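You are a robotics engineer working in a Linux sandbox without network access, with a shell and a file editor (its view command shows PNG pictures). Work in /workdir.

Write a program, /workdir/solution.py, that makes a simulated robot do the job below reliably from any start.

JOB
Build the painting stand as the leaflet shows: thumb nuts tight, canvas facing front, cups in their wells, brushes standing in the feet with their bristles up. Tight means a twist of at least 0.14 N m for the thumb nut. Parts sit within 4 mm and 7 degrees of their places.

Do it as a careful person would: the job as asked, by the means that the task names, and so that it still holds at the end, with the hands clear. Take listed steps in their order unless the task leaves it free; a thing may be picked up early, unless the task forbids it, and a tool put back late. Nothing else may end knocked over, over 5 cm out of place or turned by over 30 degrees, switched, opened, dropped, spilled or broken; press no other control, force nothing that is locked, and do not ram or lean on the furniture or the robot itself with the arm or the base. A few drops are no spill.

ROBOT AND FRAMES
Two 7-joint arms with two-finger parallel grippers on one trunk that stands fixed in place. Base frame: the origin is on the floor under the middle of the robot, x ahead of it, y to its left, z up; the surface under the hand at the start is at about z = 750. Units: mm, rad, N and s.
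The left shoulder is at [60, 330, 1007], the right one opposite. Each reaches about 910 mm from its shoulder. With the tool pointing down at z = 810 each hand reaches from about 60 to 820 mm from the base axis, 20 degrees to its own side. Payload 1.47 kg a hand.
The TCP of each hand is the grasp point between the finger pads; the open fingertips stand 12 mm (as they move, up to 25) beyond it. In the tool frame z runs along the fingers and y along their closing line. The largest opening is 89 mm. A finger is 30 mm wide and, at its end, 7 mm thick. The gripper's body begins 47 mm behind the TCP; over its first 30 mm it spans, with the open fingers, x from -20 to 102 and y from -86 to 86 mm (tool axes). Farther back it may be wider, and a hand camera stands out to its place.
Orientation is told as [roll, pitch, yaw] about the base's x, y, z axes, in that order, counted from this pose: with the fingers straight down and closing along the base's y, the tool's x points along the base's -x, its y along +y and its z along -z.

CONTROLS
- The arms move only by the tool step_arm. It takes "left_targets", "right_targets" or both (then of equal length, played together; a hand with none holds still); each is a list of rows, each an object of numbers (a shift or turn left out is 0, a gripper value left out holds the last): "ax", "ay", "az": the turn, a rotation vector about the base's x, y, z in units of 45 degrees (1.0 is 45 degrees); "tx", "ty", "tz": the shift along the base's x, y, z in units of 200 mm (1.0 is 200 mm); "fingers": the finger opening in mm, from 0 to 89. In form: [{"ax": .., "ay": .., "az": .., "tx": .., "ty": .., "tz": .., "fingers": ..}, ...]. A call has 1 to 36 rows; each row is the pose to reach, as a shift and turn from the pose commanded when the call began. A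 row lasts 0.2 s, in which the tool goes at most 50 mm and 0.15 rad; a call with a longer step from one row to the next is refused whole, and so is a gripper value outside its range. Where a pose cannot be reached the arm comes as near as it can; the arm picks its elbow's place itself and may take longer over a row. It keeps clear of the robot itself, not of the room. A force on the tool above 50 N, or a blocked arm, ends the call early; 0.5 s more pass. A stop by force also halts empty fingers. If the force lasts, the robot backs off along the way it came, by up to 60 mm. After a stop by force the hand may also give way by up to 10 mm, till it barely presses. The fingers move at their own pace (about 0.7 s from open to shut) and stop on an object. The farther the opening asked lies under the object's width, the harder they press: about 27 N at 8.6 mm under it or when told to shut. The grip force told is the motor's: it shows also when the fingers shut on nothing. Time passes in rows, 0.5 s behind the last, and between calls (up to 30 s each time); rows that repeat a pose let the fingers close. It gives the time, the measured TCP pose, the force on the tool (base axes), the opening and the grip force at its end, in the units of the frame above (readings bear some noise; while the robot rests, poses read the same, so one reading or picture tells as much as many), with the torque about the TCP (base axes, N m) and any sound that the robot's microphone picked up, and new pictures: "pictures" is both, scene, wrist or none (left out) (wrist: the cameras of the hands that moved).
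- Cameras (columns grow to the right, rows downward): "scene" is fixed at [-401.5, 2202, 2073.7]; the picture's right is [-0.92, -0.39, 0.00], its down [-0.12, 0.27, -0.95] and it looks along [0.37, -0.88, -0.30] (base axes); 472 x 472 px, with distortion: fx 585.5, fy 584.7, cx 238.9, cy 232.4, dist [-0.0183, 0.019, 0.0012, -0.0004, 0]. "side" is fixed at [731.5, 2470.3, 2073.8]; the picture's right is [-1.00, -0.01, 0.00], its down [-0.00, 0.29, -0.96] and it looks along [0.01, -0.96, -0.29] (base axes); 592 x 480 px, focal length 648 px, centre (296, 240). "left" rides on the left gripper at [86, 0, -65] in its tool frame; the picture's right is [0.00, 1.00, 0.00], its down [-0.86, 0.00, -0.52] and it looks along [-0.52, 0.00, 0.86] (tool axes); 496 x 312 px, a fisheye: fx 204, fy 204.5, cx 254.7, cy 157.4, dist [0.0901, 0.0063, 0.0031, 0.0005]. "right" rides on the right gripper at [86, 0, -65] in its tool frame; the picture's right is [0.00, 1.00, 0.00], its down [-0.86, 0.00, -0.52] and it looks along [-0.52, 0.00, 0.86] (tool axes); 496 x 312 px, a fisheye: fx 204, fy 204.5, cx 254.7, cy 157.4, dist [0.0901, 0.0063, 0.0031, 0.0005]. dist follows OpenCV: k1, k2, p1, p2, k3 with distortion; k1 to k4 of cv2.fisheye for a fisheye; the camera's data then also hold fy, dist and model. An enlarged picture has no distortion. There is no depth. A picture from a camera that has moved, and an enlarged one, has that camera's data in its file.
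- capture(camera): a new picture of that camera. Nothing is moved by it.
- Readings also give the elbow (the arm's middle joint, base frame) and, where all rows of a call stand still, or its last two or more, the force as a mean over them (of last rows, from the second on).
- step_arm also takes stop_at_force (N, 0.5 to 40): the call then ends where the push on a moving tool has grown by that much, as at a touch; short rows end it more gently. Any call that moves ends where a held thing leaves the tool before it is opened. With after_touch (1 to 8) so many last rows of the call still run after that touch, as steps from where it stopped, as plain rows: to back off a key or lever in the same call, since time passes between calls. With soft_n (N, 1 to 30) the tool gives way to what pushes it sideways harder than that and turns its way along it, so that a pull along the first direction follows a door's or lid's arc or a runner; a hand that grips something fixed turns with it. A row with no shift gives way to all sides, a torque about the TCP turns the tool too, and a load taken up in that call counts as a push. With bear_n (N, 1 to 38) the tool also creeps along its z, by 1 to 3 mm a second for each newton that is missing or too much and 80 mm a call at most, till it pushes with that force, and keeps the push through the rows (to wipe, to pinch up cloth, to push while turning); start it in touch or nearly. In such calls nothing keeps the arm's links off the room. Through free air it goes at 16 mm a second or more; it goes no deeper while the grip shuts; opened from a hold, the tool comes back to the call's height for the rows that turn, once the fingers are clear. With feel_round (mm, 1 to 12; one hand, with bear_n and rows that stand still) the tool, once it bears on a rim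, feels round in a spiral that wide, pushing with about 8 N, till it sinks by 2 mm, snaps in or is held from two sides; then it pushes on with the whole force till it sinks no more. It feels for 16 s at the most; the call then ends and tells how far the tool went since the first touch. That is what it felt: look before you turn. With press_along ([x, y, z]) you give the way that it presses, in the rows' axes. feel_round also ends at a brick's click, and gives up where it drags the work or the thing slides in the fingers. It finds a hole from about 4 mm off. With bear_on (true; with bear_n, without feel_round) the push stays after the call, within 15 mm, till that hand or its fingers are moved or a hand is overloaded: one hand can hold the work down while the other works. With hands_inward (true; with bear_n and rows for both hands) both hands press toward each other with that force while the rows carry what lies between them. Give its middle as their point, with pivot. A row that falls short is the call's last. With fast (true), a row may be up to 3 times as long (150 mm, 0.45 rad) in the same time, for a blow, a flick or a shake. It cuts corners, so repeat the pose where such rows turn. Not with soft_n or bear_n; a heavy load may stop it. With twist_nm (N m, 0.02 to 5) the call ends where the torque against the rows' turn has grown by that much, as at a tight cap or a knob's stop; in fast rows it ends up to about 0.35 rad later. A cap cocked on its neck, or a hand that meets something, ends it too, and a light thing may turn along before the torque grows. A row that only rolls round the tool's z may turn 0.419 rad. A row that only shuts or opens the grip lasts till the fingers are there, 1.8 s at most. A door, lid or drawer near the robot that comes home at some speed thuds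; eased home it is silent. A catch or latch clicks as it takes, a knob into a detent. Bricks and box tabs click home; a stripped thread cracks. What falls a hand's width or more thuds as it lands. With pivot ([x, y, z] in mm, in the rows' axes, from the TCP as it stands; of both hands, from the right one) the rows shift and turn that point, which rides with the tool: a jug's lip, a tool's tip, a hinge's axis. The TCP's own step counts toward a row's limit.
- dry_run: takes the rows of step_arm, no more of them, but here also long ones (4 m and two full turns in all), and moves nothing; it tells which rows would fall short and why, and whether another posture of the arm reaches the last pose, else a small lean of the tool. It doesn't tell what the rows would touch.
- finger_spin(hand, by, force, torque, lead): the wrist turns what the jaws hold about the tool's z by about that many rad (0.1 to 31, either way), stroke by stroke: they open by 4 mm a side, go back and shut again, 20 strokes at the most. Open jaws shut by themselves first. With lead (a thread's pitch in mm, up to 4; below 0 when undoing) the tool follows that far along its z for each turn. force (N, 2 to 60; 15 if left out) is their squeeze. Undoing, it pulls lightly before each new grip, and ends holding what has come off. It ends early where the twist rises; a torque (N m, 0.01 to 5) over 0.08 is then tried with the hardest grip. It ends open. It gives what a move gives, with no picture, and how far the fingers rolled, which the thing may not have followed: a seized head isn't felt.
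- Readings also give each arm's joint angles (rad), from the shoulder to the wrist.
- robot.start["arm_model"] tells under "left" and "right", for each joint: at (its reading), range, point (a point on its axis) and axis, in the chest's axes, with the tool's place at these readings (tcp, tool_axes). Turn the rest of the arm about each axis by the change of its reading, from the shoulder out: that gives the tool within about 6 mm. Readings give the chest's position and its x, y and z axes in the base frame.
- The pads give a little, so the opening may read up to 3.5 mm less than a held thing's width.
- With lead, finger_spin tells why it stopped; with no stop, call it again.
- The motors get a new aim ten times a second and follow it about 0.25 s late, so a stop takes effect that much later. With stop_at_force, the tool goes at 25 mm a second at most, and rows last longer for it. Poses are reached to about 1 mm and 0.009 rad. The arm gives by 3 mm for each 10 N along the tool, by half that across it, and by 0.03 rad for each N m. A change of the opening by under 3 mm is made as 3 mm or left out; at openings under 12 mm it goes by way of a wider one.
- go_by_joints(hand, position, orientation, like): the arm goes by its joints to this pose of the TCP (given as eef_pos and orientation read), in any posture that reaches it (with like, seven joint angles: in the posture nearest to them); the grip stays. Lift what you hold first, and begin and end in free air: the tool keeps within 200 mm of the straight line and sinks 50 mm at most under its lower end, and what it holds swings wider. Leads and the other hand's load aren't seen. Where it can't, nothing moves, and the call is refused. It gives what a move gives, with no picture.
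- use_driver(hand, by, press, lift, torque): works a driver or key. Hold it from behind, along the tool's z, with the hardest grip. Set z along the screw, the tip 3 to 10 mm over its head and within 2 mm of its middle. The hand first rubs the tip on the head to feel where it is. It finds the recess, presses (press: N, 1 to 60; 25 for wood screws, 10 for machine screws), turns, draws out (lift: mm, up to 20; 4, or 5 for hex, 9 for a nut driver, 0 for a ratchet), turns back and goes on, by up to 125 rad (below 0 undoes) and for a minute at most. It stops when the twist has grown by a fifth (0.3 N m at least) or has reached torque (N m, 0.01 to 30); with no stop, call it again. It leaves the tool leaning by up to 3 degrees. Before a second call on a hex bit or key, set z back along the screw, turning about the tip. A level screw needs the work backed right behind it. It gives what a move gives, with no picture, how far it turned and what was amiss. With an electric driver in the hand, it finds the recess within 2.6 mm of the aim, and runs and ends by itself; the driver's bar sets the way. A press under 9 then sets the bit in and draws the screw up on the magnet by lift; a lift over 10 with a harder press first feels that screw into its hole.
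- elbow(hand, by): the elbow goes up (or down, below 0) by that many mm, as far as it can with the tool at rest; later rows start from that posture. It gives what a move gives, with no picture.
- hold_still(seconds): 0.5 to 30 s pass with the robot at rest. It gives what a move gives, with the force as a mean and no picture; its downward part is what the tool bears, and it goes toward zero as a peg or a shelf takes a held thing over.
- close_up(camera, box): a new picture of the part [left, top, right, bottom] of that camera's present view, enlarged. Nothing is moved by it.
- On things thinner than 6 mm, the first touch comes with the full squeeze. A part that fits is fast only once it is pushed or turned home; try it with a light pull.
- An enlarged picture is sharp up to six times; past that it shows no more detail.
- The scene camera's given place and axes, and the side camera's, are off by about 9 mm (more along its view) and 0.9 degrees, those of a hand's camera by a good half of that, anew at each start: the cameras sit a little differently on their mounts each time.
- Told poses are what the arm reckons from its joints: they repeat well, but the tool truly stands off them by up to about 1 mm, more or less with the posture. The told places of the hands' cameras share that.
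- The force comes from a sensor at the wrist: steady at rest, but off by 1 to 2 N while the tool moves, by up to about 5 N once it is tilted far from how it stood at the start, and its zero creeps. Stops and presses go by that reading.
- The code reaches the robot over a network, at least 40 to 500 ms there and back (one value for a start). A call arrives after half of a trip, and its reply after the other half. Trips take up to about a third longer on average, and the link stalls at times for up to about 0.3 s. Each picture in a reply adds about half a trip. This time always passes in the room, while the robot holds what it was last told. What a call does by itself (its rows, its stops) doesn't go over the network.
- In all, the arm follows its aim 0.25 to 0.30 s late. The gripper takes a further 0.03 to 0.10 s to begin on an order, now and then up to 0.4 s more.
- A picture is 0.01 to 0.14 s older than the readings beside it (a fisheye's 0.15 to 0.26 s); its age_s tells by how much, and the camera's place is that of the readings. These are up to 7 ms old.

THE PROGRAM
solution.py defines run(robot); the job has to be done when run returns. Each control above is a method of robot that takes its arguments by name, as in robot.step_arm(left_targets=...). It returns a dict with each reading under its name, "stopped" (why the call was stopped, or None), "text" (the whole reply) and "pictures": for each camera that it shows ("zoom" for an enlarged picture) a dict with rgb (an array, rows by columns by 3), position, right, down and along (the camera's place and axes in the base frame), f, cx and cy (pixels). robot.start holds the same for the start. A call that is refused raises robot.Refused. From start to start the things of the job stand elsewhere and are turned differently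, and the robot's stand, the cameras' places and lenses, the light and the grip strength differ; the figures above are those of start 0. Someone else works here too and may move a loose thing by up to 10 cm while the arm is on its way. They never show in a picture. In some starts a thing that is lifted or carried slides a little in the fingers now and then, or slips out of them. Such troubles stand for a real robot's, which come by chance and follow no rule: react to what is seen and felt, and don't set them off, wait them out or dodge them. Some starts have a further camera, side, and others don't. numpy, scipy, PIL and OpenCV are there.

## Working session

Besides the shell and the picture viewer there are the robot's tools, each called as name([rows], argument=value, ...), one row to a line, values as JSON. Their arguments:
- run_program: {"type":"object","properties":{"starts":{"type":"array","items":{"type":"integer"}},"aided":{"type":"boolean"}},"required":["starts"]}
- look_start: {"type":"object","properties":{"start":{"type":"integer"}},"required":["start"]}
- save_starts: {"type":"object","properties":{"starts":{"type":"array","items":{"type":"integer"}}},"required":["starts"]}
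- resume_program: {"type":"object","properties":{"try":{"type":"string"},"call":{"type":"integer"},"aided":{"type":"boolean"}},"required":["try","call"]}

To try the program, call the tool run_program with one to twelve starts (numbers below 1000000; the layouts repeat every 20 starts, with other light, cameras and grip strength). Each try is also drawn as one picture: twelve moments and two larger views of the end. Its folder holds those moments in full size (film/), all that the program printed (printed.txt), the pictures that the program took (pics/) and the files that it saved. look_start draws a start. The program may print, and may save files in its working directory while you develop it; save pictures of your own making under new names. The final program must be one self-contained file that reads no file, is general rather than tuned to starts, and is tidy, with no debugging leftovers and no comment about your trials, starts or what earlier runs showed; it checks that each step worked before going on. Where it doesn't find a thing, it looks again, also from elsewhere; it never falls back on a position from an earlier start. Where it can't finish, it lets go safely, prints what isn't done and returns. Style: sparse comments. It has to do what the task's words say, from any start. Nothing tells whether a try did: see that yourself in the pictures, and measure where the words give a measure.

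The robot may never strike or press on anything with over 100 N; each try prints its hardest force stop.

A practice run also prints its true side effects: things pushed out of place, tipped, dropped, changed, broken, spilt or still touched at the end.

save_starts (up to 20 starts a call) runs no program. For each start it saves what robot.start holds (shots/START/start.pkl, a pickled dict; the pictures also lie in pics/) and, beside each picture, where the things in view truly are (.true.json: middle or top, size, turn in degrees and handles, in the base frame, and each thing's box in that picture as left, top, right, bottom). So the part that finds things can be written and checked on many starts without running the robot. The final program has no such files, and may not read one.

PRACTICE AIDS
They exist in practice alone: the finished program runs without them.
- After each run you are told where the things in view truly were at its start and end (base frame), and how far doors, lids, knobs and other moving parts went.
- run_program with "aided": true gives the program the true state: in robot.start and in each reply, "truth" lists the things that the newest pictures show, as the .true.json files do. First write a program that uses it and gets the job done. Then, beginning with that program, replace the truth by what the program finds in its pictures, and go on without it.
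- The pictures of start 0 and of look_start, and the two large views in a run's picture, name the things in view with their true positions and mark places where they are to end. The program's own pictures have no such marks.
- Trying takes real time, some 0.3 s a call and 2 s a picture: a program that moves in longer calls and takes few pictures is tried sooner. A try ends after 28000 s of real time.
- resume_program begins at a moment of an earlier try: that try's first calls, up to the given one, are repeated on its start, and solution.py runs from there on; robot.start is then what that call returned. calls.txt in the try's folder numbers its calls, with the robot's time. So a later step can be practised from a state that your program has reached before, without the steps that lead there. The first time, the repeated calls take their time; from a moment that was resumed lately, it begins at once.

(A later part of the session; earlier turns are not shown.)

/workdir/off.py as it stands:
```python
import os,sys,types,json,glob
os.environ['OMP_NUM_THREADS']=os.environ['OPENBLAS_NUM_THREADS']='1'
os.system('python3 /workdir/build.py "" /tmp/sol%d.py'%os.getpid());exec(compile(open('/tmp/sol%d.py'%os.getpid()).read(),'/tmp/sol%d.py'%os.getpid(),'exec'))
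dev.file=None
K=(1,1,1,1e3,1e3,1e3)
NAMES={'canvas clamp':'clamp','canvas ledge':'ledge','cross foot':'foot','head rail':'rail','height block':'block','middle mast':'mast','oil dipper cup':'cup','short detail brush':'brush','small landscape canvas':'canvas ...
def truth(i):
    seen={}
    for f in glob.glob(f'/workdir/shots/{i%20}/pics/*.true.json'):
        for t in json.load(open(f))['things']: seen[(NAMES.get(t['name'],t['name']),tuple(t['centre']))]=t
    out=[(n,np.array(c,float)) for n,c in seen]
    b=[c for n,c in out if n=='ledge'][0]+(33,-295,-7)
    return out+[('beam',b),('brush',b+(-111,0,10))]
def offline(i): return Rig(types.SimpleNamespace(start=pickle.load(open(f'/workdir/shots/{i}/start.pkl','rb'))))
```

```bash
cd /workdir; cat src/75_shift.py
```

```text
# ---------------------------------------------------------------- parts that lie awkwardly

FIST = hand_boxes(0)
FIST_ROOM = np.where(np.arange(len(FIST)) < 4, 1.5, 5)
CLASP, DRAG = 9.0, 4.0


@contextlib.contextmanager
def imagined(part, T):
    real, part.T = part.T, T
    try:
        yield
    finally:
        part.T = real


def resting_poses(rig, part):
    """Poses in which the part can rest on the free board, the upright ones first."""
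    kind, ups = part.kind, []
    size = kind.high - kind.low
    for up in (Z, X, -X, Y, -Y, -Z):
        steady = size[up == 0].min() > 0.1 * abs(size @ up)
        if steady and not any(S[:3, :3] @ up @ other > 0.99 for S in kind.turns for other in ups):
            ups.append(up)
            way = kind.way(up_to(up))
            spots = [free_spots(rig, part, spin((yaw * DEG - np.arctan2(way[1], way[0])) * Z) @ up_to(up))
                     for yaw in ((0,) if kind.round and up[2] else (90, 0, 270, 180, 45, 135))]
            yield from itertools.islice((T for T in itertools.chain(*itertools.zip_longest(*spots)) if T is not None),
                                        6 if len(spots) == 1 else 12)


def detour(rig, part, goal, stroke):
    """A plan to set the part down where and how it can be taken anew for its seat; or None."""
    for stop in resting_poses(rig, part):
        with imagined(part, stop):
            onward = best_plan(rig, part, goal, stroke)
        if onward and (plan := best_plan(rig, part, stop) or best_plan(rig, part, raised(stop, 6))):
            return plan
    return None


def free_grasps(part, T, lifts, things, fancy):
    """A varied choice of the grasps for which there is room with the part at T, the best first: poses, widths, costs."""
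    grasps, widths, middles, base = grasps_of(part.kind)
    turns = np.array(part.kind.turns[::max(len(part.kind.turns) // 4, 1)])
    held = turns[:, None] @ grasps
    costs = (base + leaning(T @ turns, grasps) + fancy(held, middles @ turns[:, :3, :3].transpose(0, 2, 1))).ravel()
    held, widths = held.reshape(-1, 4, 4), np.tile(widths, len(turns))
    for lift in lifts:
        k = np.nonzero(costs < 20)[0]
        costs[k] += hand_costs(raised(T @ held[k], lift), widths[k], things) / len(lifts)
    k = np.argsort(costs)[:(costs < 20).sum()]
    depths = (held[k, :3, 3] * held[k, :3, 2]).sum(1)
    keys = np.c_[held[k, :3, :3].reshape(-1, 9) / 0.5, held[k, :3, 3] / 25, depths / 2.5].round()
    k = k[np.sort(np.unique(keys, axis=0, return_index=True)[1])[:300]]
    return held[k], widths[k], costs[k]


def can_meet(giver, plan, rooms):
    """Finds a pose in the air at which the part can change hands; tells whether there is one."""
    rig, both = plan.arm.rig, (giver, plan)
    apart = apply(giver.grasp, -120 * Z) - apply(plan.grasp, -120 * Z)
    across = spin(-giver.arm.side * 90 * DEG * X) @ up_to(unit(apart))
    places = np.array([pose((x, 0, rig.middle[2] + z), turn(t * DEG * Y)) @ across
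                       for x, z in ((rig.middle[0] - 40, 380), (420, 340)) for t in range(0, 360, 45)])
    costs = sum(reachable(p.arm, places @ p.grasp, rooms[p.arm], p.arm.q)[1].min(1) for p in both)
    for T in places[np.argsort(costs)[:min(np.isfinite(costs).sum(), 4)]]:
        giver.goal = plan.start = T
        giver.put_way, plan.pick_way = (-45 * (T @ p.grasp)[:3, 2] for p in both)
        giver.put = posture_for(rooms[giver.arm], [T @ giver.grasp, pose(giver.put_way) @ T @ giver.grasp], giver.pick)
        plan.pick = posture_for(rooms[plan.arm], [pose(plan.pick_way) @ T @ plan.grasp, T @ plan.grasp], plan.put)
        if giver.put is not None and plan.pick is not None:
            body = Boxes.join([plan.part.kind.solid] + [hand_boxes(OPEN).at(p.grasp) for p in both]).at(T)
            if body.gap(rooms[plan.arm].things) > 20 and Room(plan.arm, [plan.part], [giver.put]).links(plan.pick[None])[0] > 12:
                return True
    return False


def handover(rig, part, goal, stroke):
    """A plan in which one hand picks the part up and passes it to the other for its seat; or None."""
    rooms = {arm: Room(arm, [part], []) for arm in rig.arms}
    things = rooms[rig.arms[0]].things
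    picks, widths, costs = free_grasps(part, part.T, (0, LIFT), things, lambda *_: 0)
    puts = free_grasps(part, goal, np.linspace(0, stroke, int(stroke / 45) + 2), things, part.kind.fancy)
    pairs = []
    for grasp, width, cost in zip(*puts) if len(picks) else ():
        taker = Boxes.join(hand_boxes(width, GAPE).at(grasp @ pose(-back * Z)) for back in (0, 15, 30, 45))
        total = cost + costs + hand_costs(picks, widths, taker.grown(0.8))
        pairs += [(total[k], picks[k], widths[k], grasp, width) for k in np.argsort(total)[:3] if np.isfinite(total[k])]
    for (cost, *pair), arm in itertools.product(sorted(pairs, key=lambda p: p[0])[:40], nearest_first(rig, part.place)):
        giver = Plan(arm, part, part.T, *pair[:2], None, 0.0)
        plan = Plan(arm.other, part, None, *pair[2:], goal, stroke)
        if giver.can_pick(rooms[arm]) and plan.can_put(rooms[plan.arm], plan.arm.q) and can_meet(giver, plan, rooms):
            plan.giver, plan.cost = giver, cost
            return plan
    return None


def rollers(part, out, frames):
    """Tool poses that keep the side of the shut fingers flat against the end that faces out, and turn with it."""
    for share, camera in itertools.product((0.35, 0.28, 0.43, 0.2, 0.5, 0.58), (-1, 1)):
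        along = unit(cross(out, cross(out, (1 - share) * frames[0, 2, :3] + share * frames[-1, 2, :3])))
        yield frames @ pose(out * (part.kind.high + 15.5) + (2.5 - tip_of(0)) * along,
                            np.c_[camera * out, cross(along, camera * out), along])


def pivots(part, out, frames):
    """Tool poses that keep a corner of the shut fingers against the end that faces out, and let it turn."""
    way = unit(frames[0, :3, :3] @ out * (1, 1, 0))
    for tilt, yaw in itertools.product((0, 20, -20), (165, 195, 15, -15)):
        R = turn(tilt * DEG * way) @ turn(11 * DEG * cross(Z, way)) @ turn(yaw * DEG * Z) @ np.c_[way, cross(-Z, way), -Z]
        tips = FIST[[0, 1]].corners() @ R.T
        yield np.array([pose(apply(T, out * part.kind.high) - tips[(tips @ way).argmin()] + 0.1 * abs(tilt) * Z, R) for T in frames])


def followed(room, paths):
    """Those of the shut hand's paths that the arm can go, each with its postures."""
    for poses in paths:
        poses = np.array([raised(poses[0], LIFT), *poses, raised(poses[-1], 2 * LIFT)])
        if (gaps_at(FIST.grown((3, 0, 0)), poses, room.things, 6) > FIST_ROOM).all():
            q = posture_for(room, list(poses), room.arm.q)
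            if q is not None:
                yield poses[1:-1], room.arm.chain.follow(poses, q[None])[0][0]


def clasp_plan(rig, part):
    """How both hands can clasp a canvas that lies flat, too wide for one hand, and roll it up on edge:
    its poses, its axis, and per arm the tool's poses and the first posture. Or None."""
    kind, start = part.kind, part.T
    if kind.name != 'canvas' or abs(start[2, 0]) < 0.85:
        return None
    rooms = [Room(arm, [part], []) for arm in rig.arms]
    ways = [(axis, pose(shift * X) @ start @ spin(roll * DEG * axis)) for shift in (0, -40, 40)
            for axis in (Y, -Y, Z, -Z) for roll in (90, -90) if start[1, :3] @ axis > 0.2]
    for axis, rolled in sorted(ways, key=lambda way: -round(way[1][2, 2])):
        rolled = laid_flat(kind, rolled, rig.ground(rolled[:3, 3]))
        frames = np.array([start] + through([start, raised(start, 35), raised(rolled, 25), rolled], 12))
        if gaps_at(kind.solid, frames[2:], rooms[0].things, 2).min() < 0.5:
            continue
        for styles in ((pivots, rollers), (rollers, pivots))[::-1 if part.place[1] > rig.middle[1] else 1]:
            left, right = (list(itertools.islice(followed(room, style(part, room.arm.side * axis, frames)), 3))
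                           for room, style in zip(rooms, styles))
            for (A, p), (B, q) in itertools.product(left, right):
                if all(FIST.at(a).gap(FIST.at(b)) > 10 for a, b in zip(A, B)) and all(
                        Room(rig.arms[0], [part], [q[k]]).links(p[k, None])[0] > 8 for k in range(0, len(p), 2)):
                    return frames, axis, (A, B), (p[0], q[0])
    return None


def roll_over(rig, part):
    """Rolls the part up between both hands; tells whether there was a way to."""
    plan = clasp_plan(rig, part)
    if plan is None:
        return False
    frames, axis, paths, first = plan
    way, right = part.T[:3, :3] @ axis, rig.arms[1]
    dev.log('roll', part.kind.name, part.place, frames[-1][2, :3], axis, *[p[k, :3, 2] for p in paths for k in (0, -1)])
    for arm in rig.arms:
        park(arm)
    for arm, q in zip(rig.arms, first):
        arm.grip(0)
        travel(arm, q)
    part.sure = part.flat = False
    for arm, poses in zip(rig.arms, paths):
        beside = pose(3 * arm.side * way) @ poses[0]
        arm.move(raised(beside, 20))
        arm.move(beside, stop_at_force=6)
        dev.log('beside', twist_between(beside, arm.T) * dev.K, arm.force)
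    rows = {f'{arm.name}_targets': [row_for(part.T, T @ inv(poses[0]) @ part.T) for T in [poses[0]] * 8 + list(poses)]
            for arm, poses in zip(rig.arms, paths)}
    right.call('step_arm', **rows, pivot=(part.place - right.T[:3, 3]).tolist(), bear_n=CLASP, hands_inward=True)
    dev.log('rolled', *[twist_between(p[-1], a.T) * dev.K for a, p in zip(rig.arms, paths)], *[a.force for a in rig.arms], dev.text[:300])
    part.T = frames[-1]
    right.call('step_arm', **{f'{arm.name}_targets': [row_for(part.T, pose(far * arm.side * way) @ part.T) for far in (1, 2, 4, 7)]
                              for arm in rig.arms})
    for arm in rig.arms:
        arm.aim = arm.T.copy()
        arm.move(raised(arm.aim, 2 * LIFT))
        open_up(arm)
    return True


def roomier(rig, part, things):
    """Level shifts that would slide the part to where it can be gripped, or else has more room; the best first."""
    shifts = np.array([far * np.array([np.cos(t), np.sin(t), 0]) for far in (25, 50, 90, 140) for t in np.arange(0, 360, 15) * DEG])
    corners = part.boxes.corners()
    floor = corners[:, 2].min()
    flat = part.kind.solid.at(laid_flat(part.kind, part.T, floor + 2))
    column = Boxes.join(flat.at(pose(z * Z)) for z in (0, 30, 60, 100))
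    sides = things[(things.corners().reshape(-1, 8, 3)[..., 2].max(1) > floor + 4)]
    start = flat.gap(sides)
    costs = []
    for shift in np.r_[shifts, [np.zeros(3)]]:
        ends = corners + shift
        blocked = gaps_at(flat, np.array(between(np.eye(4), pose(shift), 8)), sides).min() < min(start, 2) - 0.5
        split = len({rig.ground(corner) for corner in ends}) > 1
        room = np.minimum(column.at(pose(shift)).gaps(sides, 60).reshape(4, -1).min(1), (25, 40, 60, 60)).mean()
        costs.append(np.inf if blocked or ends[:, 0].min() < min(corners[:, 0].min(), rig.middle[0] - TABLE_X + 15)
                     else 15 * split - room + norm(shift) / 25 + norm(ends.mean(0)[:2] - (450, 0)) / 15)
    order = [k for k in np.argsort(costs[:-1])[:14] if np.isfinite(costs[k])]
    for k in order:
        with imagined(part, laid_flat(part.kind, pose(shifts[k]) @ part.T, max(map(rig.ground, corners + shifts[k])))):
            freed = best_plan(rig, part, part.T) or clasp_plan(rig, part)
        if freed:
            yield shifts[k]
    yield from (shifts[k] for k in order if costs[k] < costs[-1] - 3)


def fist_turns(way):
    """Turns of the shut hand, upright ones first, each with the lowest spot of its fingertips."""
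    for tilt, bearing, yaw in itertools.product((0, 20, 40), range(0, 360, 45), (90, 270, 0, 180)):
        if tilt or not bearing:
            R = turn(tilt * DEG * turn(bearing * DEG * Z) @ way) @ turn(yaw * DEG * Z) @ np.c_[way, cross(-Z, way), -Z]
            ends = FIST[[0, 1]].corners() @ R.T
            yield R, ends[ends[:, 2] < ends[:, 2].min() + 0.5].mean(0)


def on_top(rig, part, shift):
    """Tool poses that put the shut fingertips on top of the part."""
    way = part.kind.way(part.T) * np.ptp(part.boxes.corners() @ part.kind.way(part.T))
    for offset in (0, 0.25, -0.25, 0.42, -0.42) if norm(way) > 60 else (0,):
        spots = part.place + offset * way + np.arange(80, -40, -0.5)[:, None] * Z
        for spot in spots[part.boxes.distance(spots).min(1) < 1.5][:1]:
            yield from (pose(spot - tip, R) for R, tip in fist_turns(unit(way)))


def behind(rig, part, shift):
    """Tool poses that put the shut fingertips on the ground just behind the part."""
    spots = part.place - np.arange(170, 0, -3)[:, None] * unit(shift)
    spots[:, 2] = [max(map(rig.ground, around(spot, 12))) + 1.5 for spot in spots]
    for R, tip in fist_turns(unit(shift)):
        poses = np.array([pose(spot - tip, R) for spot in spots])
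        near = gaps_at(FIST, poses, part.boxes, 4).min(1) < 3
        if near.any() and not near[0]:
            yield poses[near.argmax() - 1]


def slide(rig, part):
    """Slides the part with shut fingers to where it has more room; tells whether there was a way to.
    Pushing it from behind and drawing it along from on top take turns."""
    rooms = [Room(arm, [part], []) for arm in nearest_first(rig, part.place)]
    things = rooms[0].things
    rig.slides += 1
    for shift in roomier(rig, part, things):
        for touches in (behind, on_top) if rig.slides % 2 else (on_top, behind):
            free = np.array(list(touches(rig, part, shift))).reshape(-1, 4, 4)
            stroke = shift + 5 * unit(shift) * (touches is behind)
            for step in [LIFT * Z, stroke + LIFT * Z, *np.linspace(0 * Z, stroke, 6)]:
                free = free[(gaps_at(FIST, pose(step) @ free, things, 6) > FIST_ROOM).all(1)]
            for at, room in itertools.product(free[:16], rooms):
                arm = room.arm
                q = posture_for(room, [raised(at, LIFT), at, pose(stroke) @ at, pose(stroke + LIFT * Z) @ at], arm.q)
                if q is not None:
                    dev.log('drag', part.kind.name, arm.name, part.place, shift, at[:3, 2], touches.__name__)
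                    rub(arm, q, stroke)
                    part.T = pose(shift) @ part.T
                    part.sure = part.flat = False
                    return True
    return False


def rub(arm, q, stroke):
    """Comes down from that posture with shut fingers till they touch, and leads them lightly along the stroke."""
    park(arm.other)
    arm.grip(0)
    travel(arm, q)
    arm.rest()
    zero = arm.force
    sink(arm, LIFT + 8, [LIFT - 10, LIFT - 4, LIFT + 3], 2.5)
    dev.log('touched', arm.T[:3, 3], arm.force - zero)
    arm.rows([arm.aim] * 2 + between(arm.aim, pose(stroke) @ arm.aim, 4), bear_n=max(DRAG + zero[2], 1), press_along=[0, 0, -1])
    dev.log('dragged', arm.T[:3, 3], arm.force - zero)
    arm.move(pose(LIFT * Z - 2 * unit(stroke)) @ arm.aim, 15)
    open_up(arm)
```

```bash
cd /workdir; cat src/80_job.py; cat dev.py
```

```text
# ---------------------------------------------------------------- the job

class Seat:
    """A place in the stand. Its part comes down into it from the first of the levels and can catch at each of them;
    it first meets its hosts at the spots. The fingers leave it to slide the last of the way, the drop, by itself.
    A shaky part can be knocked out again till the keeper's part is in."""

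    def __init__(self, rig, title, place, hosts, levels, spots, drop=0.0):
        self.rig, self.title, self.kind = rig, title, KIT[title.split()[-1]]
        self.place, self.hosts, self.levels, self.stroke = np.array(place, float), hosts, levels, levels[0]
        self.spots, self.drop, self.attempts = np.array(spots, float), drop, 0
        self.part = self.keeper = None
        self.screwed, self.shaky = self.kind.name == 'nut', self.kind.name in ('canvas', 'washer', 'cup', 'brush')
        self.slack = 0 if self.screwed else np.clip(levels[-1] - 4, 0, 12)

    @property
    def nominal(self):
        return self.rig.beam.home @ pose(self.place)

    @property
    def parts(self):
        return [host.part for host in self.hosts]

    def frame(self, lift=0.0):
        """The part's pose that far over the seat, as the hosts really stand."""
        entry = raised(self.nominal, self.stroke)
        spots = apply(entry, self.spots)
        moves = [host.part.T @ inv(host.nominal) for host in self.hosts]
        real = np.array([apply(move, spot) for move, spot in zip(itertools.cycle(moves), spots)])
        yaw = turn_of(moves[0])[2]
        if len(moves) > 1:
            yaw = cross(unit(spots[0] - spots[1]), unit(real[0] - real[1]))[2]
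        entry = nudged(entry, np.r_[0, 0, 0, 0, 0, 0 if self.kind.round else yaw])
        return pose((real - apply(entry, self.spots)).mean(0) + (lift - self.stroke) * Z) @ entry

    def height(self, part):
        return part.place[2] - self.frame()[2, 3]

    def is_under(self, part, within=8):
        return norm(part.place[:2] - self.frame()[:2, 3]) < within and self.height(part) > -5

    def take_in(self, part):
        self.part, part.built, part.home, part.hosts = part, True, self.nominal, self.parts
        shift_stand(self.rig, {})


def leaflet(rig):
    """The seats in the leaflet's order."""
    sides = {'left': 1, 'right': -1}
    base = Seat(rig, 'beam', (0, 0, 0), [], [0], [])
    base.part = rig.beam

    def pair(name, x, y, z, hosts, *more):
        return [Seat(rig, f'{side} {name}', (x, s * y, z), [host], *more) for (side, s), host in zip(sides.items(), hosts)]

    def on_posts(name, x, z, levels, bottom):
        return Seat(rig, name, (x, 0, z), posts, levels, [(-x, s * POST_Y, bottom) for s in sides.values()])

    feet = pair('foot', 0, FOOT_Y, 13, [base] * 2, [32, 19.7, 12], [(-24, 0, -13), (24, 0, -13)])
    posts = pair('post', 0, POST_Y, 117, [base] * 2, [26], [(0, 0, -111)])
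    blocks = pair('block', 0, POST_Y, 47, posts, [196, 174], [(0, 0, -15)])
    ledge = on_posts('ledge', -5.5, 69, [166, 144], -7)
    canvas = Seat(rig, 'canvas', (-17, 0, 118), [ledge], [8], [(0, 66, -50), (0, -66, -50)])
    clamp = on_posts('clamp', -12.5, 170, [65, 43, 5], -7)
    rail = on_posts('rail', 0, 212, [22], -6)
    mast = Seat(rig, 'mast', (0, 0, 126), [rail], [212, 171, 70, 26], [(0, 0, -120)])
    washers = pair('washer', 0, POST_Y, 220, posts, [10], [(0, 0, -2)], 3.0)
    nuts = pair('nut', 0, POST_Y, 229.5, posts, [6], [(0, 0, -7.5)])
    cups = pair('cup', -6, WELL_Y, 82, [ledge] * 2, [8], [(0, 0, -14)])
    brushes = pair('brush', BRUSH_X, FOOT_Y, 70, feet, [21], [(0, 0, -65)])
    for seat, keeper in zip([canvas, *washers], [clamp, *nuts]):
        seat.keeper = keeper
    return [*feet, *posts, *blocks, ledge, canvas, clamp, rail, mast, *washers, *nuts, *cups, *brushes]


OVER, PUSH, TWIST, ATTEMPTS = 3.0, 2.8, 0.22, 8


def line_up(plan, seat, lift, watched, reach):
    """Brings the held part to that height over its seat, as exactly as the arm allows."""
    arm, part = plan.arm, plan.part
    for allowed in (0.5, 0.5, 1.5, 1.5, 2.5):
        measure(arm, apply(raised(part.T, -2), seat.spots), watched, reach)
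        wanted, reach = seat.frame(lift), 1.5
        miss, askew_by = apply(wanted, seat.spots) - apply(part.T, seat.spots), twist_between(part.T, wanted)[3:]
        dev.log('off', miss.ravel(), askew_by * 1e3)
        tilt = norm(askew_by[:2 if part.kind.round else 3]) / 0.012
        off = max(norm(miss[:, :2]).max(), 0.5 * tilt)
        if off > 0.5:
            release_height(plan, seat)
            if tilt < 1 and norm(np.ptp(miss[:, :2], axis=0)) < 0.6:
                wanted = pose(miss.mean(0)) @ part.T
            arm.shift(wanted @ inv(arm.hold), **({'stop_at_force': 5} if off > 3 else {}))
            check_grip(plan)
        if off < allowed:
            return
    raise Trouble(f'the {part.kind.name} can not be lined up with its place')


def release_height(plan, seat):
    """How near to its seat the hand can bring the part, the way that it holds it."""
    arm = plan.arm
    hand, things = hand_boxes(plan.width, GAPE).at(inv(arm.hold)), Room(arm).things
    for lift in np.arange(seat.drop, seat.slack + 0.1):
        if hand.at(seat.frame(lift)).gap(things) > (-0.5 if lift + 1 > seat.slack else 0.5):
            return lift
    raise Trouble(f'the {seat.kind.name} has slid too far in the fingers')


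def bring_over(plan, seat):
    """Carries the part to just over its seat, with the other hand watching; tells whether that hand does."""
    arm = plan.arm
    travel(arm, plan.put)
    check_grip(plan)
    measure(arm, apply(seat.frame(seat.stroke + HOVER / 2), seat.spots), False, 5)
    seated = seat.frame(release_height(plan, seat)) @ inv(arm.hold)
    arm.move(seat.frame(seat.stroke + HOVER / 2) @ inv(arm.hold), 15, stop_at_force=6)
    check_grip(plan)
    arm.move(seat.frame(seat.stroke + 5) @ inv(arm.hold), 2, stop_at_force=4)
    path = arm.chain.follow(through([arm.T, seated, pose(plan.put_way) @ seated]), arm.q[None])[0][0]
    watched = watch(arm, seat.parts, apply(seat.frame(seat.stroke), seat.spots), [arm.q, *path])
    dev.log('watched', watched, arm.other.T[:3, 3], arm.other.T[:3, 2])
    check_grip(plan)
    line_up(plan, seat, seat.stroke + 5, watched, 3)
    return watched


def push_home(plan, seat, watched):
    """Lowers the part into its seat; where it catches, it is felt in, or looked at and set right.
    Tells whether it went as far as the hand can take it."""
    arm, part = plan.arm, plan.part
    arm.rest()
    best, fruitless, zero = np.inf, 0, arm.force
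    while fruitless < 7:
        height, home = seat.height(part), seat.stroke - 1 if seat.screwed else release_height(plan, seat)
        depth = height - home + (OVER if seat.screwed or not home else 0)
        stopped = sink(arm, depth, [height - level for level in seat.levels + [home]], PUSH + 0.3 * fruitless)
        check_grip(plan)
        left = seat.height(part) - home
        dev.log('descent', bool(stopped), 'left', left, 'home', float(home), arm.force - zero, arm.torque)
        best, fruitless = min(best, left), 0 if left < best - 3 else fruitless + 1
        if left < 1.5 or fruitless > 0 and left + home < min(seat.slack, 5):
            return left < 1.5
        if fruitless % 2 == 0:
            feel(arm, 1.5 + 0.25 * fruitless, 0.2 / max(norm(seat.spots[0, :2]), 24), zero)
            dev.log('wiggled', seat.height(part) - home, arm.force - zero)
        else:
            arm.move(raised(arm.aim, 2.5))
            line_up(plan, seat, seat.height(part), watched, 3)
    raise Trouble(f'the {seat.title} does not go in')


def tighten(plan, seat):
    """Screws the held nut down; tells whether it got tight."""
    arm = plan.arm
    park(arm.other)
    while seat.height(plan.part) > -4:
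        reply = arm.call('finger_spin', hand=arm.name, by=25.0, torque=TWIST, lead=1.0)
        arm.aim = arm.T.copy()
        dev.log('spun', reply['stopped'], seat.height(plan.part), arm.width, reply['text'][-700:], list(reply))
        if reply['stopped']:
            return 'torque asked' in reply['stopped']
    return False


def sits_in(seat, part, views):
    """Whether the views show the part in its seat. If they show it near by, it is taken to be there."""
    rig = seat.rig
    spots, look = apply(seat.frame(), seat.spots), ((2, 2, 3, 0.02, 0.02, 0.02), None, views, [part])
    dev.keep('after', (seat, part, views))
    fits = [fit_with(rig, spots, part.kind, seat.frame(), *look, 3, True)]
    if fits[0][0].score < 0.85:
        fits += [fit_with(rig, spots, part.kind, T, *look, 6, False) for T in (seat.frame(), part.T)]
    body, stand = max(fits, key=lambda f: f[0].worth)
    dev.draw('after', body.traces, views)
    if body.score > 0.45:
        shift_stand(rig, stand)
        part.T = body.T
    off = twist_between(seat.frame(), body.T)
    dev.log('after', seat.title, off * dev.K, [round(float(f[0].score), 2) for f in fits], [round(float(b.score), 2) for b in stand.values()], apply(inv(rig.beam.T), part.place))
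    return body.score > 0.45 and norm(off[:2]) < 3.6 and -OVER < off[2] < 2.5 and norm(off[3:5 if part.kind.round else 6]) < 5 * DEG


def build_in(plan, seat):
    arm, part, watched = plan.arm, plan.part, False
    take(plan)
    if part.lift:
        watched = bring_over(plan, seat)
        home = push_home(plan, seat, watched)
    if seat.screwed:
        home, watched = tighten(plan, seat), False
    let_go(plan)
    if seat.screwed and not home:
        raise Trouble(f'the {seat.title} does not get tight')
    groups = np.r_[part.boxes.corners(), around(part.place, 35)], around(apply(part.T, seat.spots).mean(0), 45)
    if not (home and sits_in(seat, part, both_views(arm, groups, watched))
            or sits_in(seat, part, close_looks(seat.rig, part))):
        raise Trouble(f'the {seat.title} does not sit in its place')
    seat.take_in(part)


def find_again(seat, part):
    """Looks for a part that is not where it was: in its seat if it was last over that, else all around."""
    rig, last = seat.rig, part.T
    if seat.is_under(part, 30):
        for lift in [0] + [level for level in seat.levels if 8 < level < seat.height(part) + 3]:
            part.T = seat.frame(lift)
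            if inspect(rig, part):
                return
    rig.parts.remove(part)
    near = np.clip(last[:3, 3], rig.middle - (110, 420, 0), rig.middle + (150, 420, 0))
    dev.log('search', part.kind.name, near)
    search(rig, [part.kind], [[near + 110 * Y, near - 110 * Y], *whole_table(rig)])


def loose_parts(seat):
    """The loose parts that would suit the seat, once it is sure how each of them lies."""
    rig, kind = seat.rig, seat.kind
    for _ in range(4):
        parts = [p for p in rig.parts if p.kind is kind and not p.built]
        if not parts and not search(rig, [kind], whole_table(rig)):
            seat.attempts = max(seat.attempts, ATTEMPTS - 1)
            break
        for part in parts:
            if not part.sure and not inspect(rig, part):
                find_again(seat, part)
        parts = [p for p in rig.parts if p.kind is kind and not p.built]
        if parts and all(p.sure for p in parts):
            return [p for p in parts if seat.is_under(p)] or parts
    raise Trouble(f'no loose {kind.name} is to be found')


def choose(seat, parts):
    """The best plan for one of the parts: to the seat, or else to a spot where it can be taken anew.
    None if a part had to be rolled over or slid clear first."""
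    rig, goal, stroke = seat.rig, seat.frame(seat.drop), seat.stroke - seat.drop
    for part in parts:
        part.lift = LIFT
        if seat.is_under(part):
            threaded = seat.screwed and seat.height(part) < seat.stroke - 1 and part.T[2, 2] > 0.99
            part.lift = 0 if threaded else max(LIFT, seat.stroke - seat.height(part) + HOVER)
    plans = [plan for part in parts if (plan := best_plan(rig, part, goal, stroke, seat.spots))]
    if plans:
        return min(plans, key=lambda plan: plan.cost)
    liftable = [part for part in parts if best_plan(rig, part, part.T)]
    for way, part in itertools.product((detour, handover), liftable):
        if plan := way(rig, part, goal, stroke):
            return plan
    for part in liftable:
        for stop in itertools.islice(free_spots(rig, part, part.T), 4):
            if norm(stop[:3, 3] - part.place) > 40 and (plan := best_plan(rig, part, stop)):
                return plan
    if any(way(rig, part) for way, part in itertools.product((roll_over, slide), parts)):
        return None
    parts[0].sure = False
    raise Trouble(f'the {seat.kind.name} can not be gripped where it lies')


def attempt(seat):
    """One go at building a part into the seat; tells whether it went without trouble."""
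    plan = None
    try:
        parts = loose_parts(seat)
        if seat.is_under(parts[0]) and not seat.screwed and sits_in(seat, parts[0], close_looks(seat.rig, parts[0])):
            seat.take_in(parts[0])
            return True
        plan = choose(seat, parts)
        dev.plan(plan)
        if plan and plan.stroke:
            build_in(plan, seat)
        elif plan:
            take(plan)
            set_down(plan)
        return True
    except Trouble as trouble:
        print(f'{seat.title}: {trouble}')
        dev.log('TROUBLE', seat.title, trouble)
        with noted():
            recover(seat, plan, trouble)
        return False


@contextlib.contextmanager
def noted():
    """Tells of a trouble and goes on."""
    try:
        yield
    except Trouble as trouble:
        print(f'Trouble: {trouble}.')
        dev.log('TROUBLE noted', trouble)


def recover(seat, plan, trouble):
    """Gets the hands empty and clear, and finds a part that has got lost."""
    lost = isinstance(trouble, Lost)
    if plan and not lost:
        plan.part.failed.append((plan.arm, plan.start @ plan.grasp))
    for holder in filter(None, (plan, plan and plan.giver)):
        try:
            if holder.arm.load:
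                put_aside(holder)
                lost = False
        except Lost:
            lost = True
        except Trouble:
            unload(holder)
    for arm in seat.rig.arms:
        open_up(arm)
        if isinstance(trouble, NoWay):
            with contextlib.suppress(NoWay):
                park(arm)
    if lost:
        find_again(seat, plan.part)


def review(seat):
    """Looks whether the part still sits in the seat, and counts it as loose again if not."""
    part = seat.part
    seat.part, part.built, part.sure = None, False, False
    if not any(sits_in(seat, part, close_looks(seat.rig, part, count)) for count in (1, 2)):
        raise Trouble(f'the {seat.title} has left its place')
    seat.take_in(part)


def build(seats):
    """Fills the seats in their order. After a mishap it looks at the parts that nothing holds yet."""
    while seat := next((seat for seat in seats if seat.part is None), None):
        if seat.attempts >= ATTEMPTS:
            raise Trouble(f'the {seat.title} could not be built in')
        dev.log('=====', seat.title)
        seat.attempts += 1
        if not attempt(seat):
            for built in seats:
                if built.part and built.shaky and not (built.keeper and built.keeper.part):
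                    with noted():
                        review(built)
        dev.keep(seat.title.replace(' ', '_'), (seat.rig, seats))


def run(robot):
    dev.robot = robot = dev.wrap(robot)
    rig, seats = Rig(robot), []
    try:
        first = find_beam(rig)
        seats = leaflet(rig)
        calibrate(first)
        calibrate(first.other)
        find_leaflet(rig)
        search(rig, STOCK, whole_table(rig), wary=False)
        rig.furnish()
        build(seats)
    except Trouble as trouble:
        print(f'Stopped: {trouble}.')
        dev.log('STOPPED', trouble)
    for arm in rig.arms:
        with noted():
            park(arm)
    undone = [seat.title for seat in seats if seat.part is None]
    print('The stand is built.' if seats and not undone else f'Not done: {", ".join(undone) or "all of it"}.')
import pickle, time, os
from PIL import Image
np.set_printoptions(precision=2, suppress=True, linewidth=200)
class Dev:
    verbose = 0
    K = (1, 1, 1, 1e3, 1e3, 1e3)
    def __init__(s):
        s.calls = 0; s.clock = 0; s.n = 0; s.t0 = time.time(); s.file = 'log.txt'; s.text = ''
    def log(s, *a, level=0):
        if level > s.verbose: return
        t = ' '.join(('%.2f' % x if isinstance(x, float) else str(x)) for x in a)
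        t = '[%d %.0fs c%.0f] %s' % (s.calls, s.clock, time.process_time(), t)
        if s.file is None: print(t)
        else: open(s.file, 'a').write(t + '\n')
    def plan(s, plan):
        if plan: s.log('plan', plan.part.kind.name, plan.arm.name, 'HAND' if plan.giver else 'direct' if plan.stroke else 'DETOUR', 'cost', float(plan.cost), 'tip', apply(plan.grasp, tip_of(plan.width) * Z).round(), 'w', float(plan.width), 'pick z', (plan.start @ plan.grasp)[:3, 2], 'put z', (plan.goal @ plan.grasp)[:3, 2], 'x', (plan.goal @ plan.grasp)[:3, 0], 'up', plan.start[2, :3], plan.goal[2, :3])
    def wrap(s, robot):
        class R:
            start, Refused = robot.start, robot.Refused
            def __getattr__(r, name):
                def f(**k):
                    s.calls += 1
                    try: reply = getattr(robot, name)(**k)
                    except robot.Refused as e:
                        s.log('REFUSED', name, e, {a: np.round(b, 2).tolist() for a, b in k.items() if a in ('position', 'orientation', 'like')}); raise
                    s.clock = reply.get('clock', s.clock); s.text = reply.get('text', '')
                    opts = {a: b for a, b in k.items() if not a.endswith('targets') and a not in ('like',)}
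                    if s.file: open('texts.txt', 'a').write('#%d %s %s\n%s\n' % (s.calls, name, opts, s.text if name not in ('capture', 'close_up') else ''))
                    return reply
                return f
        return R()
    def draw(s, name, traces, views, cols=4):
        ims = []
        for v in views:
            im = np.ascontiguousarray(v.rgb).copy()
            for t in traces:
                if t.view is v:
                    m = t.misses()[0]; ok = ((np.abs(m) < np.maximum(1.3, .25 * t.scale)[:, None]) * t.merit).max(1) > 0.15
                    for (x, y), o in zip(v.project(apply(t.body.T, t.P)), ok):
                        cv2.circle(im, (int(x * 16), int(y * 16)), 16, (0, 255, 0) if o else (255, 0, 255), -1, cv2.LINE_AA, 4)
            ims.append(im[::-1, ::-1])
        if not ims: return
        cols = min(cols, len(ims)); h = max(i.shape[0] for i in ims)
        M = np.zeros((-(-len(ims) // cols) * h, cols * 496, 3), np.uint8)
        for k, i in enumerate(ims): M[k // cols * h:k // cols * h + i.shape[0], k % cols * 496:k % cols * 496 + i.shape[1]] = i
        Image.fromarray(M).save('d%04d_%s.jpg' % (s.calls, name), quality=88)
    def keep(s, name, thing):
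        class P(pickle.Pickler):
            def persistent_id(p, o):
                if isinstance(o, Kind): return ('kind', o.name)
                if isinstance(o, np.ndarray) and o.dtype == np.uint8 and o.ndim == 3: return ('jpg', cv2.imencode('.jpg', o[..., ::-1], [1, 97, cv2.IMWRITE_JPEG_SAMPLING_FACTOR, cv2.IMWRITE_JPEG_SAMPLING_FACTOR_444])[1].tobytes())
                if isinstance(o, Trace): return ('none', '')
                if type(o).__name__ == 'R': return ('robot', '')
                if isinstance(o, type) and globals().get(o.__name__) is o: return ('class', o.__name__)
        if s.file: P(open('k%04d_%s.pkl' % (s.calls, name), 'wb')).dump(thing)
    def load(s, path, robot=None):
        class U(pickle.Unpickler):
            def persistent_load(u, p): return None if p[0] == 'none' else np.ascontiguousarray(cv2.imdecode(np.frombuffer(p[1], np.uint8), 1)[..., ::-1]) if p[0] == 'jpg' else KIT[p[1]] if p[0] == 'kind' else globals()[p[1]] if p[0] == 'class' else robot
        return U(open(path, 'rb')).load()
dev = Dev()
Rig.sheet = None; Rig.slides = 0; Rig.bed = property(lambda s: s.__dict__.get('bed') or s.hiding[slice(0, 6)], lambda s, v: s.__dict__.update(bed=v)); Plan.giver = None

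ATTEMPTS = 6
_build = build
def build(seats):
    seats = list(seats)
    while True:
        try: return _build(seats)
        except Trouble as t:
            dev.log('STOPPED', t)
            bad = [next(s for s in seats if s.part is None)]
            for s in seats:
                if any(h in bad for h in s.hosts): bad.append(s)
            seats = [s for s in seats if s not in bad]
```

```bash
cd /workdir; cat lost.py; cat t_h.py; cat dr.py; cat h2.py
```

```text
exec(open('/workdir/off.py').read())
import re
def cases(run):
    out=[]
    for d in sorted(glob.glob(f'/workdir/runs/{run:03d}_start*'),key=lambda d:int(d.split('start')[1])):
        L=open(d+'/log.txt').read().splitlines()
        for k,l in enumerate(L):
            m=re.match(r'\[(\d+) .*?\] search (\w+) \[(.*)\]',l)
            if m:
                n=int(m[1]); nxt=min([int(x[1:].split()[0]) for x in L[k+1:] if re.match(r'\[\d+ .*?\] (=====|search)',x)]+[99999])
                fs=[f for f in sorted(glob.glob(d+'/k*_survey.pkl')) if n<int(f.split('/k')[-1][:4])<=nxt]
                fo=[x for x in L[k+1:] if ' found '+m[2] in x and int(x[1:].split()[0])<=nxt][:1]
                if fs: out.append((d.split('/')[-1][:3]+'_'+d.split('start')[1]+'_'+str(n),m[2],np.array(m[3].split(),float),fs,fo))
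    return out
def crop(views,spot,half=110,size=330):
    v=min(views,key=lambda v:np.abs(v.project(spot)[0]-248).max()+1e4*(apply(inv(v.station.T),spot)[2]<0))
    C=v.station.T; x,y=np.meshgrid(*[np.linspace(half,-half,size)]*2,indexing='ij')
    P=np.c_[x.ravel(),y.ravel(),0*x.ravel()]+spot; im=np.zeros((size*size,3),np.uint8);best=np.full(len(P),246.)
    for w in views:
        uv=w.project(P);d=np.abs(uv-248).max(1);ok=d<best
        im[ok]=w.sample(uv.reshape(size,size,2)).reshape(-1,3)[ok];best[ok]=d[ok]
    return im.reshape(size,size,3)
if __name__=='__main__':
    ims=[]
    for name,kind,near,fs,fo in cases(24):
        if fo and name not in sys.argv: continue
        print(name,kind,near,len(fs))
exec(open('/workdir/lost.py').read().split("if __name__")[0])
dev.verbose=int(os.environ.get('V',0))
where={'024_0_236':(544,213),'024_1_128':(548,-35),'024_1_3808':(562,-175),'024_2_1388':(618,-188),'024_3_269':(490,74),'024_4_690':(449,111),'024_4_2232':(520,-313),'024_6_115':(428,98),'024_11_230':(426,-30),'024_11_1187':(489,-176),'024_13_807':(617,-164),'024_13_2429':(478,-148),'024_13_2739':(461,100),'024_18_545':(644,-157),'024_6_748':(427,36)}
C=[c for c in cases(24) if c[0] in where]
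if sys.argv[1] in 'ab': C=C['ab'.index(sys.argv[1])::2]
else: C=[c for c in C if c[0][4:] in sys.argv]
for name,kind,near,fs,fo in C:
    for f in fs[:2]:
        rig,sights=dev.load(f); t=time.process_time()
        bs=recognise([KIT[kind]],sights,rig); t=time.process_time()-t
        print(name,kind,where[name],len(sights),'%.0fs'%t,*['%s up%s %.2f/%.2f%s'%(b.T[:3,3].round().astype(int),b.T[2,:3].round(1),b.score,min(b.lead/b.count,9),'F'*b.flat) for b in bs[:3]],flush=True)
        if bs and is_sure(bs[0]): break
"""python3 dr.py RUN [starts]: what followed each drop"""
import sys,glob,re
for d in sorted(glob.glob(f'runs/{int(sys.argv[1]):03d}_start*'),key=lambda d:int(d.split('start')[1])):
    if len(sys.argv)>2 and d.split('start')[1] not in sys.argv[2].split(','): continue
    cur=None;seat=None;out=[];mid=''
    for l in open(d+'/log.txt'):
        m=re.match(r'\[(\d+) (\d+)s c(\d+)\] (.*)',l)
        if not m: continue
        n,t,c,x=m.groups();w=x.split()
        f=lambda s:re.sub(r'\s+',' ',s).replace('[ ','[').replace(' ]',']').replace('. ',' ').replace('.]',']')
        if w[0]=='=====':
            if x!=seat and cur: out.append(cur);cur=None
            seat=x
        if w[0]=='DROP': cur=f' #{n} {seat[6:]} L{float(w[3]):.0f} '+f(re.search(r'\[.*?\]',x).group())+':'
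        elif cur is None: continue
        elif w[0]=='found':
            v=re.findall(r'\[(.*?)\]',x); cur+=' F(%s %s up%s %s)'%(w[1] if w[1] not in seat else '',[round(float(a)) for a in v[0].split()],[round(float(a),1) for a in v[1].split()],x.split(']')[-1].split()[0])
        elif w[0]=='inspect': cur+=' i'+x.split(']')[1].split()[0][1:]
        elif w[0]=='plan': cur+=' '+w[2][0].upper()+('' if w[3]=='direct' else '-'+w[3][:3])
        elif w[0] in('drag','roll'): cur+=' '+w[0]
        elif w[0]=='TROUBLE' and 'purpose' not in x:
            s=' <'+' '.join(w[-4:])+'>'
            if not cur.endswith(s): cur+=s
        elif w[0]=='STOPPED': cur+=' STOP'
    print(d[5:]);print('\n'.join(o.replace(', ',' ') for o in out+([cur] if cur else [])))
START=int(os.getcwd().split('start')[-1].split('/')[0]) if 'start' in os.getcwd() else 0
RNG=np.random.default_rng(START+int(time.time())%100000)
P_DROP=0.35
_build_in,_travel=build_in,travel
dev.drop=None; dev.dropped=set()
def build_in(plan,seat):
    dev.drop=None
    if seat.title not in dev.dropped and plan.part.lift and not plan.giver:
        dev.dropped.add(seat.title)
        if RNG.random()<{'canvas':1,'cup':.8,'nut':.6}.get(seat.kind.name,P_DROP): dev.drop=plan
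    try: return _build_in(plan,seat)
    finally: dev.drop=None
def travel(arm,goal):
    plan=dev.drop
    if not(plan and arm.load): return _travel(arm,goal)
    dev.drop=None
    room=Room(arm); path=route(arm,goal,room,20) or route(arm,goal,room,8)
    if path is None: return _travel(arm,goal)
    L=0 if RNG.random()<0.2 else RNG.uniform(60,330)
    qs=np.concatenate([np.linspace(a,b,40) for a,b in zip([arm.q]+path,path)])
    Ts=arm.chain.forward(qs)[0]; s=np.r_[0,np.cumsum(norm(np.diff(Ts[:,:3,3],axis=0)))]
    L=min(L,s[-1]); k=np.searchsorted(s,L); k0=np.searchsorted(s,max(L-70,0))
    if k0>2: _travel(arm,qs[k0])
    poses=through([arm.aim,*Ts[k0+1:k+1:max((k-k0)//2,1)]],40)[-30:] if k>k0 else []
    poses=list(poses)+[poses[-1] if len(poses) else arm.aim]*3
    try:
        rows=[row_for(arm.aim,T,plan.width+12 if i>=len(poses)-5 else None) for i,T in enumerate(poses)]
        arm.call('step_arm',**{arm.name+'_targets':rows})
    except Trouble: arm.grip(plan.width+12)
    arm.aim=arm.T.copy(); arm.rest(); arm.grip(plan.shut)
    dev.log('DROP',plan.part.kind.name,'L',float(L),'at',plan.part.place.round(),'w',arm.width)
    raise Trouble('dropped on purpose')
```

```bash
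cd /workdir; python3 slips.py 018 2>&1 | tail -30; python3 slips.py 017 2>&1 | tail -12;  python3 slips.py 016 2>&1 | tail -12; df -h . | tail -1
```

```text
018_start12 left foot step_arm calls 1 dt 1.4 from [ 518. -332.  790.] moved [ 0. -0. 40.]  found foot [ 516.79 -282.95  774.46] [ 0. -0.  1.] 0.95 0.15
018_start15 right block go_by_joints calls 2 dt 3.3 from [ 376. -349.  792.] moved [ 85. 153. 149.] thud found block [ 459.23 -225.55  777.69] [-1. -0. -0.] 0.97 0.3
018_start20 right post go_by_joints calls 2 dt 3.2 from [642. 347. 794.] moved [  -5. -119.  141.] thud found post [678.66 192.24 755.5 ] [ 1. -0.  0.] 0.83 0.02 Tr
018_start20 left nut go_by_joints calls 2 dt 2.1 from [ 417. -280.  792.] moved [ 0.  0. 40.]  found nut [ 417.21 -280.01  768.99] [ 0. -0.  1.] 0.91 0.35 
018_start28 right block step_arm calls 7 dt 8.4 from [ 379. -483.  790.] moved [146. 328. 251.] thud inspect block [   3.14    2.2   -11.81  165.58 -255.64  -48.
018_start28 ledge step_arm calls 1 dt 1.4 from [468. 206. 795.] moved [ 0.  0. 40.]  found ledge [477.31 214.7  769.04] [-0. -0.  1.] 0.99 0.22 T
018_start28 ledge go_by_joints calls 3 dt 4.6 from [453. 224. 796.] moved [  43. -294.  249.]  inspect ledge [-0.47 -2.08 -4.67 82.85 -1.31 -3.05] 0.96 0.2
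018_start5 right cup go_by_joints calls 2 dt 2.7 from [ 635. -443.  801.] moved [-18.  28.  48.]  found cup [ 623.71 -439.89  775.77] [-0.  0.  1.] 0.88 0.43 
017_start12 right post go_by_joints calls 2 dt 3.0 from [642. 299. 794.] moved [  0. -92. 120.] thud found post [689.55 207.67 755.41] [ 1. -0.  0.] 0.89 0.05 Tr
017_start13 right foot step_arm calls 1 dt 1.6 from [ 584. -460.  782.] moved [ 0.  0. 40.]  found foot [ 613.19 -471.18  758.72] [0. 1. 0.] 0.97 0.07 Tr
017_start15 mast go_by_joints calls 2 dt 3.4 from [561. 478. 791.] moved [  5. -39. 184.] thud found mast [539.7  384.5  765.82] [ 1. -0. -0.] 0.97 inf Tru
017_start17 rail step_arm calls 1 dt 1.4 from [421. 185. 790.] moved [-0.  0. 39.]  found rail [420.69 185.71 767.53] [ 0. -0.  1.] 0.95 inf Tru
017_start17 left nut step_arm calls 1 dt 1.6 from [ 418. -380.  792.] moved [ 1. -0. 40.]  found nut [ 419.97 -383.09  769.05] [ 0. -0.  1.] 0.91 0.31 
017_start19 ledge step_arm calls 39 dt 36.9 from [419. 224. 796.] moved [  26. -295.  122.]  inspect ledge [ 0.81  0.88  0.17  2.23  0.7  -1.77] 0.98 0.2
017_start5 right post go_by_joints calls 2 dt 3.1 from [642. 245. 794.] moved [  -9. -127.  152.] thud found post [678.31 118.08 763.5 ] [ 0.98 -0.18  0.06] 0.86 0
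016_start6 left post go_by_joints calls 2 dt 3.2 from [541. 346. 794.] moved [-73. -84. 106.] thud found post [480.8  272.98 768.12] [ 1. -0. -0.] 0.76 0.01 Tr
016_start6 right post go_by_joints calls 2 dt 2.1 from [477. 220. 806.] moved [ 0.  0. 40.]  found post [478.97 265.71 768.12] [ 1. -0. -0.] 0.78 0.03 Tr
016_start8 right block go_by_joints calls 2 dt 3.0 from [ 370. -501.  791.] moved [143. 162. 214.] thud found block [ 521.82 -360.73  776.95] [-0. -0.  1.] 0.97 0.2
016_start8 ledge step_arm calls 37 dt 37.0 from [467. 206. 797.] moved [  28. -295.   65.]  TROUBLE ledge no loose ledge is to be found
/dev/vda        252G   23G   59G  28% /
```

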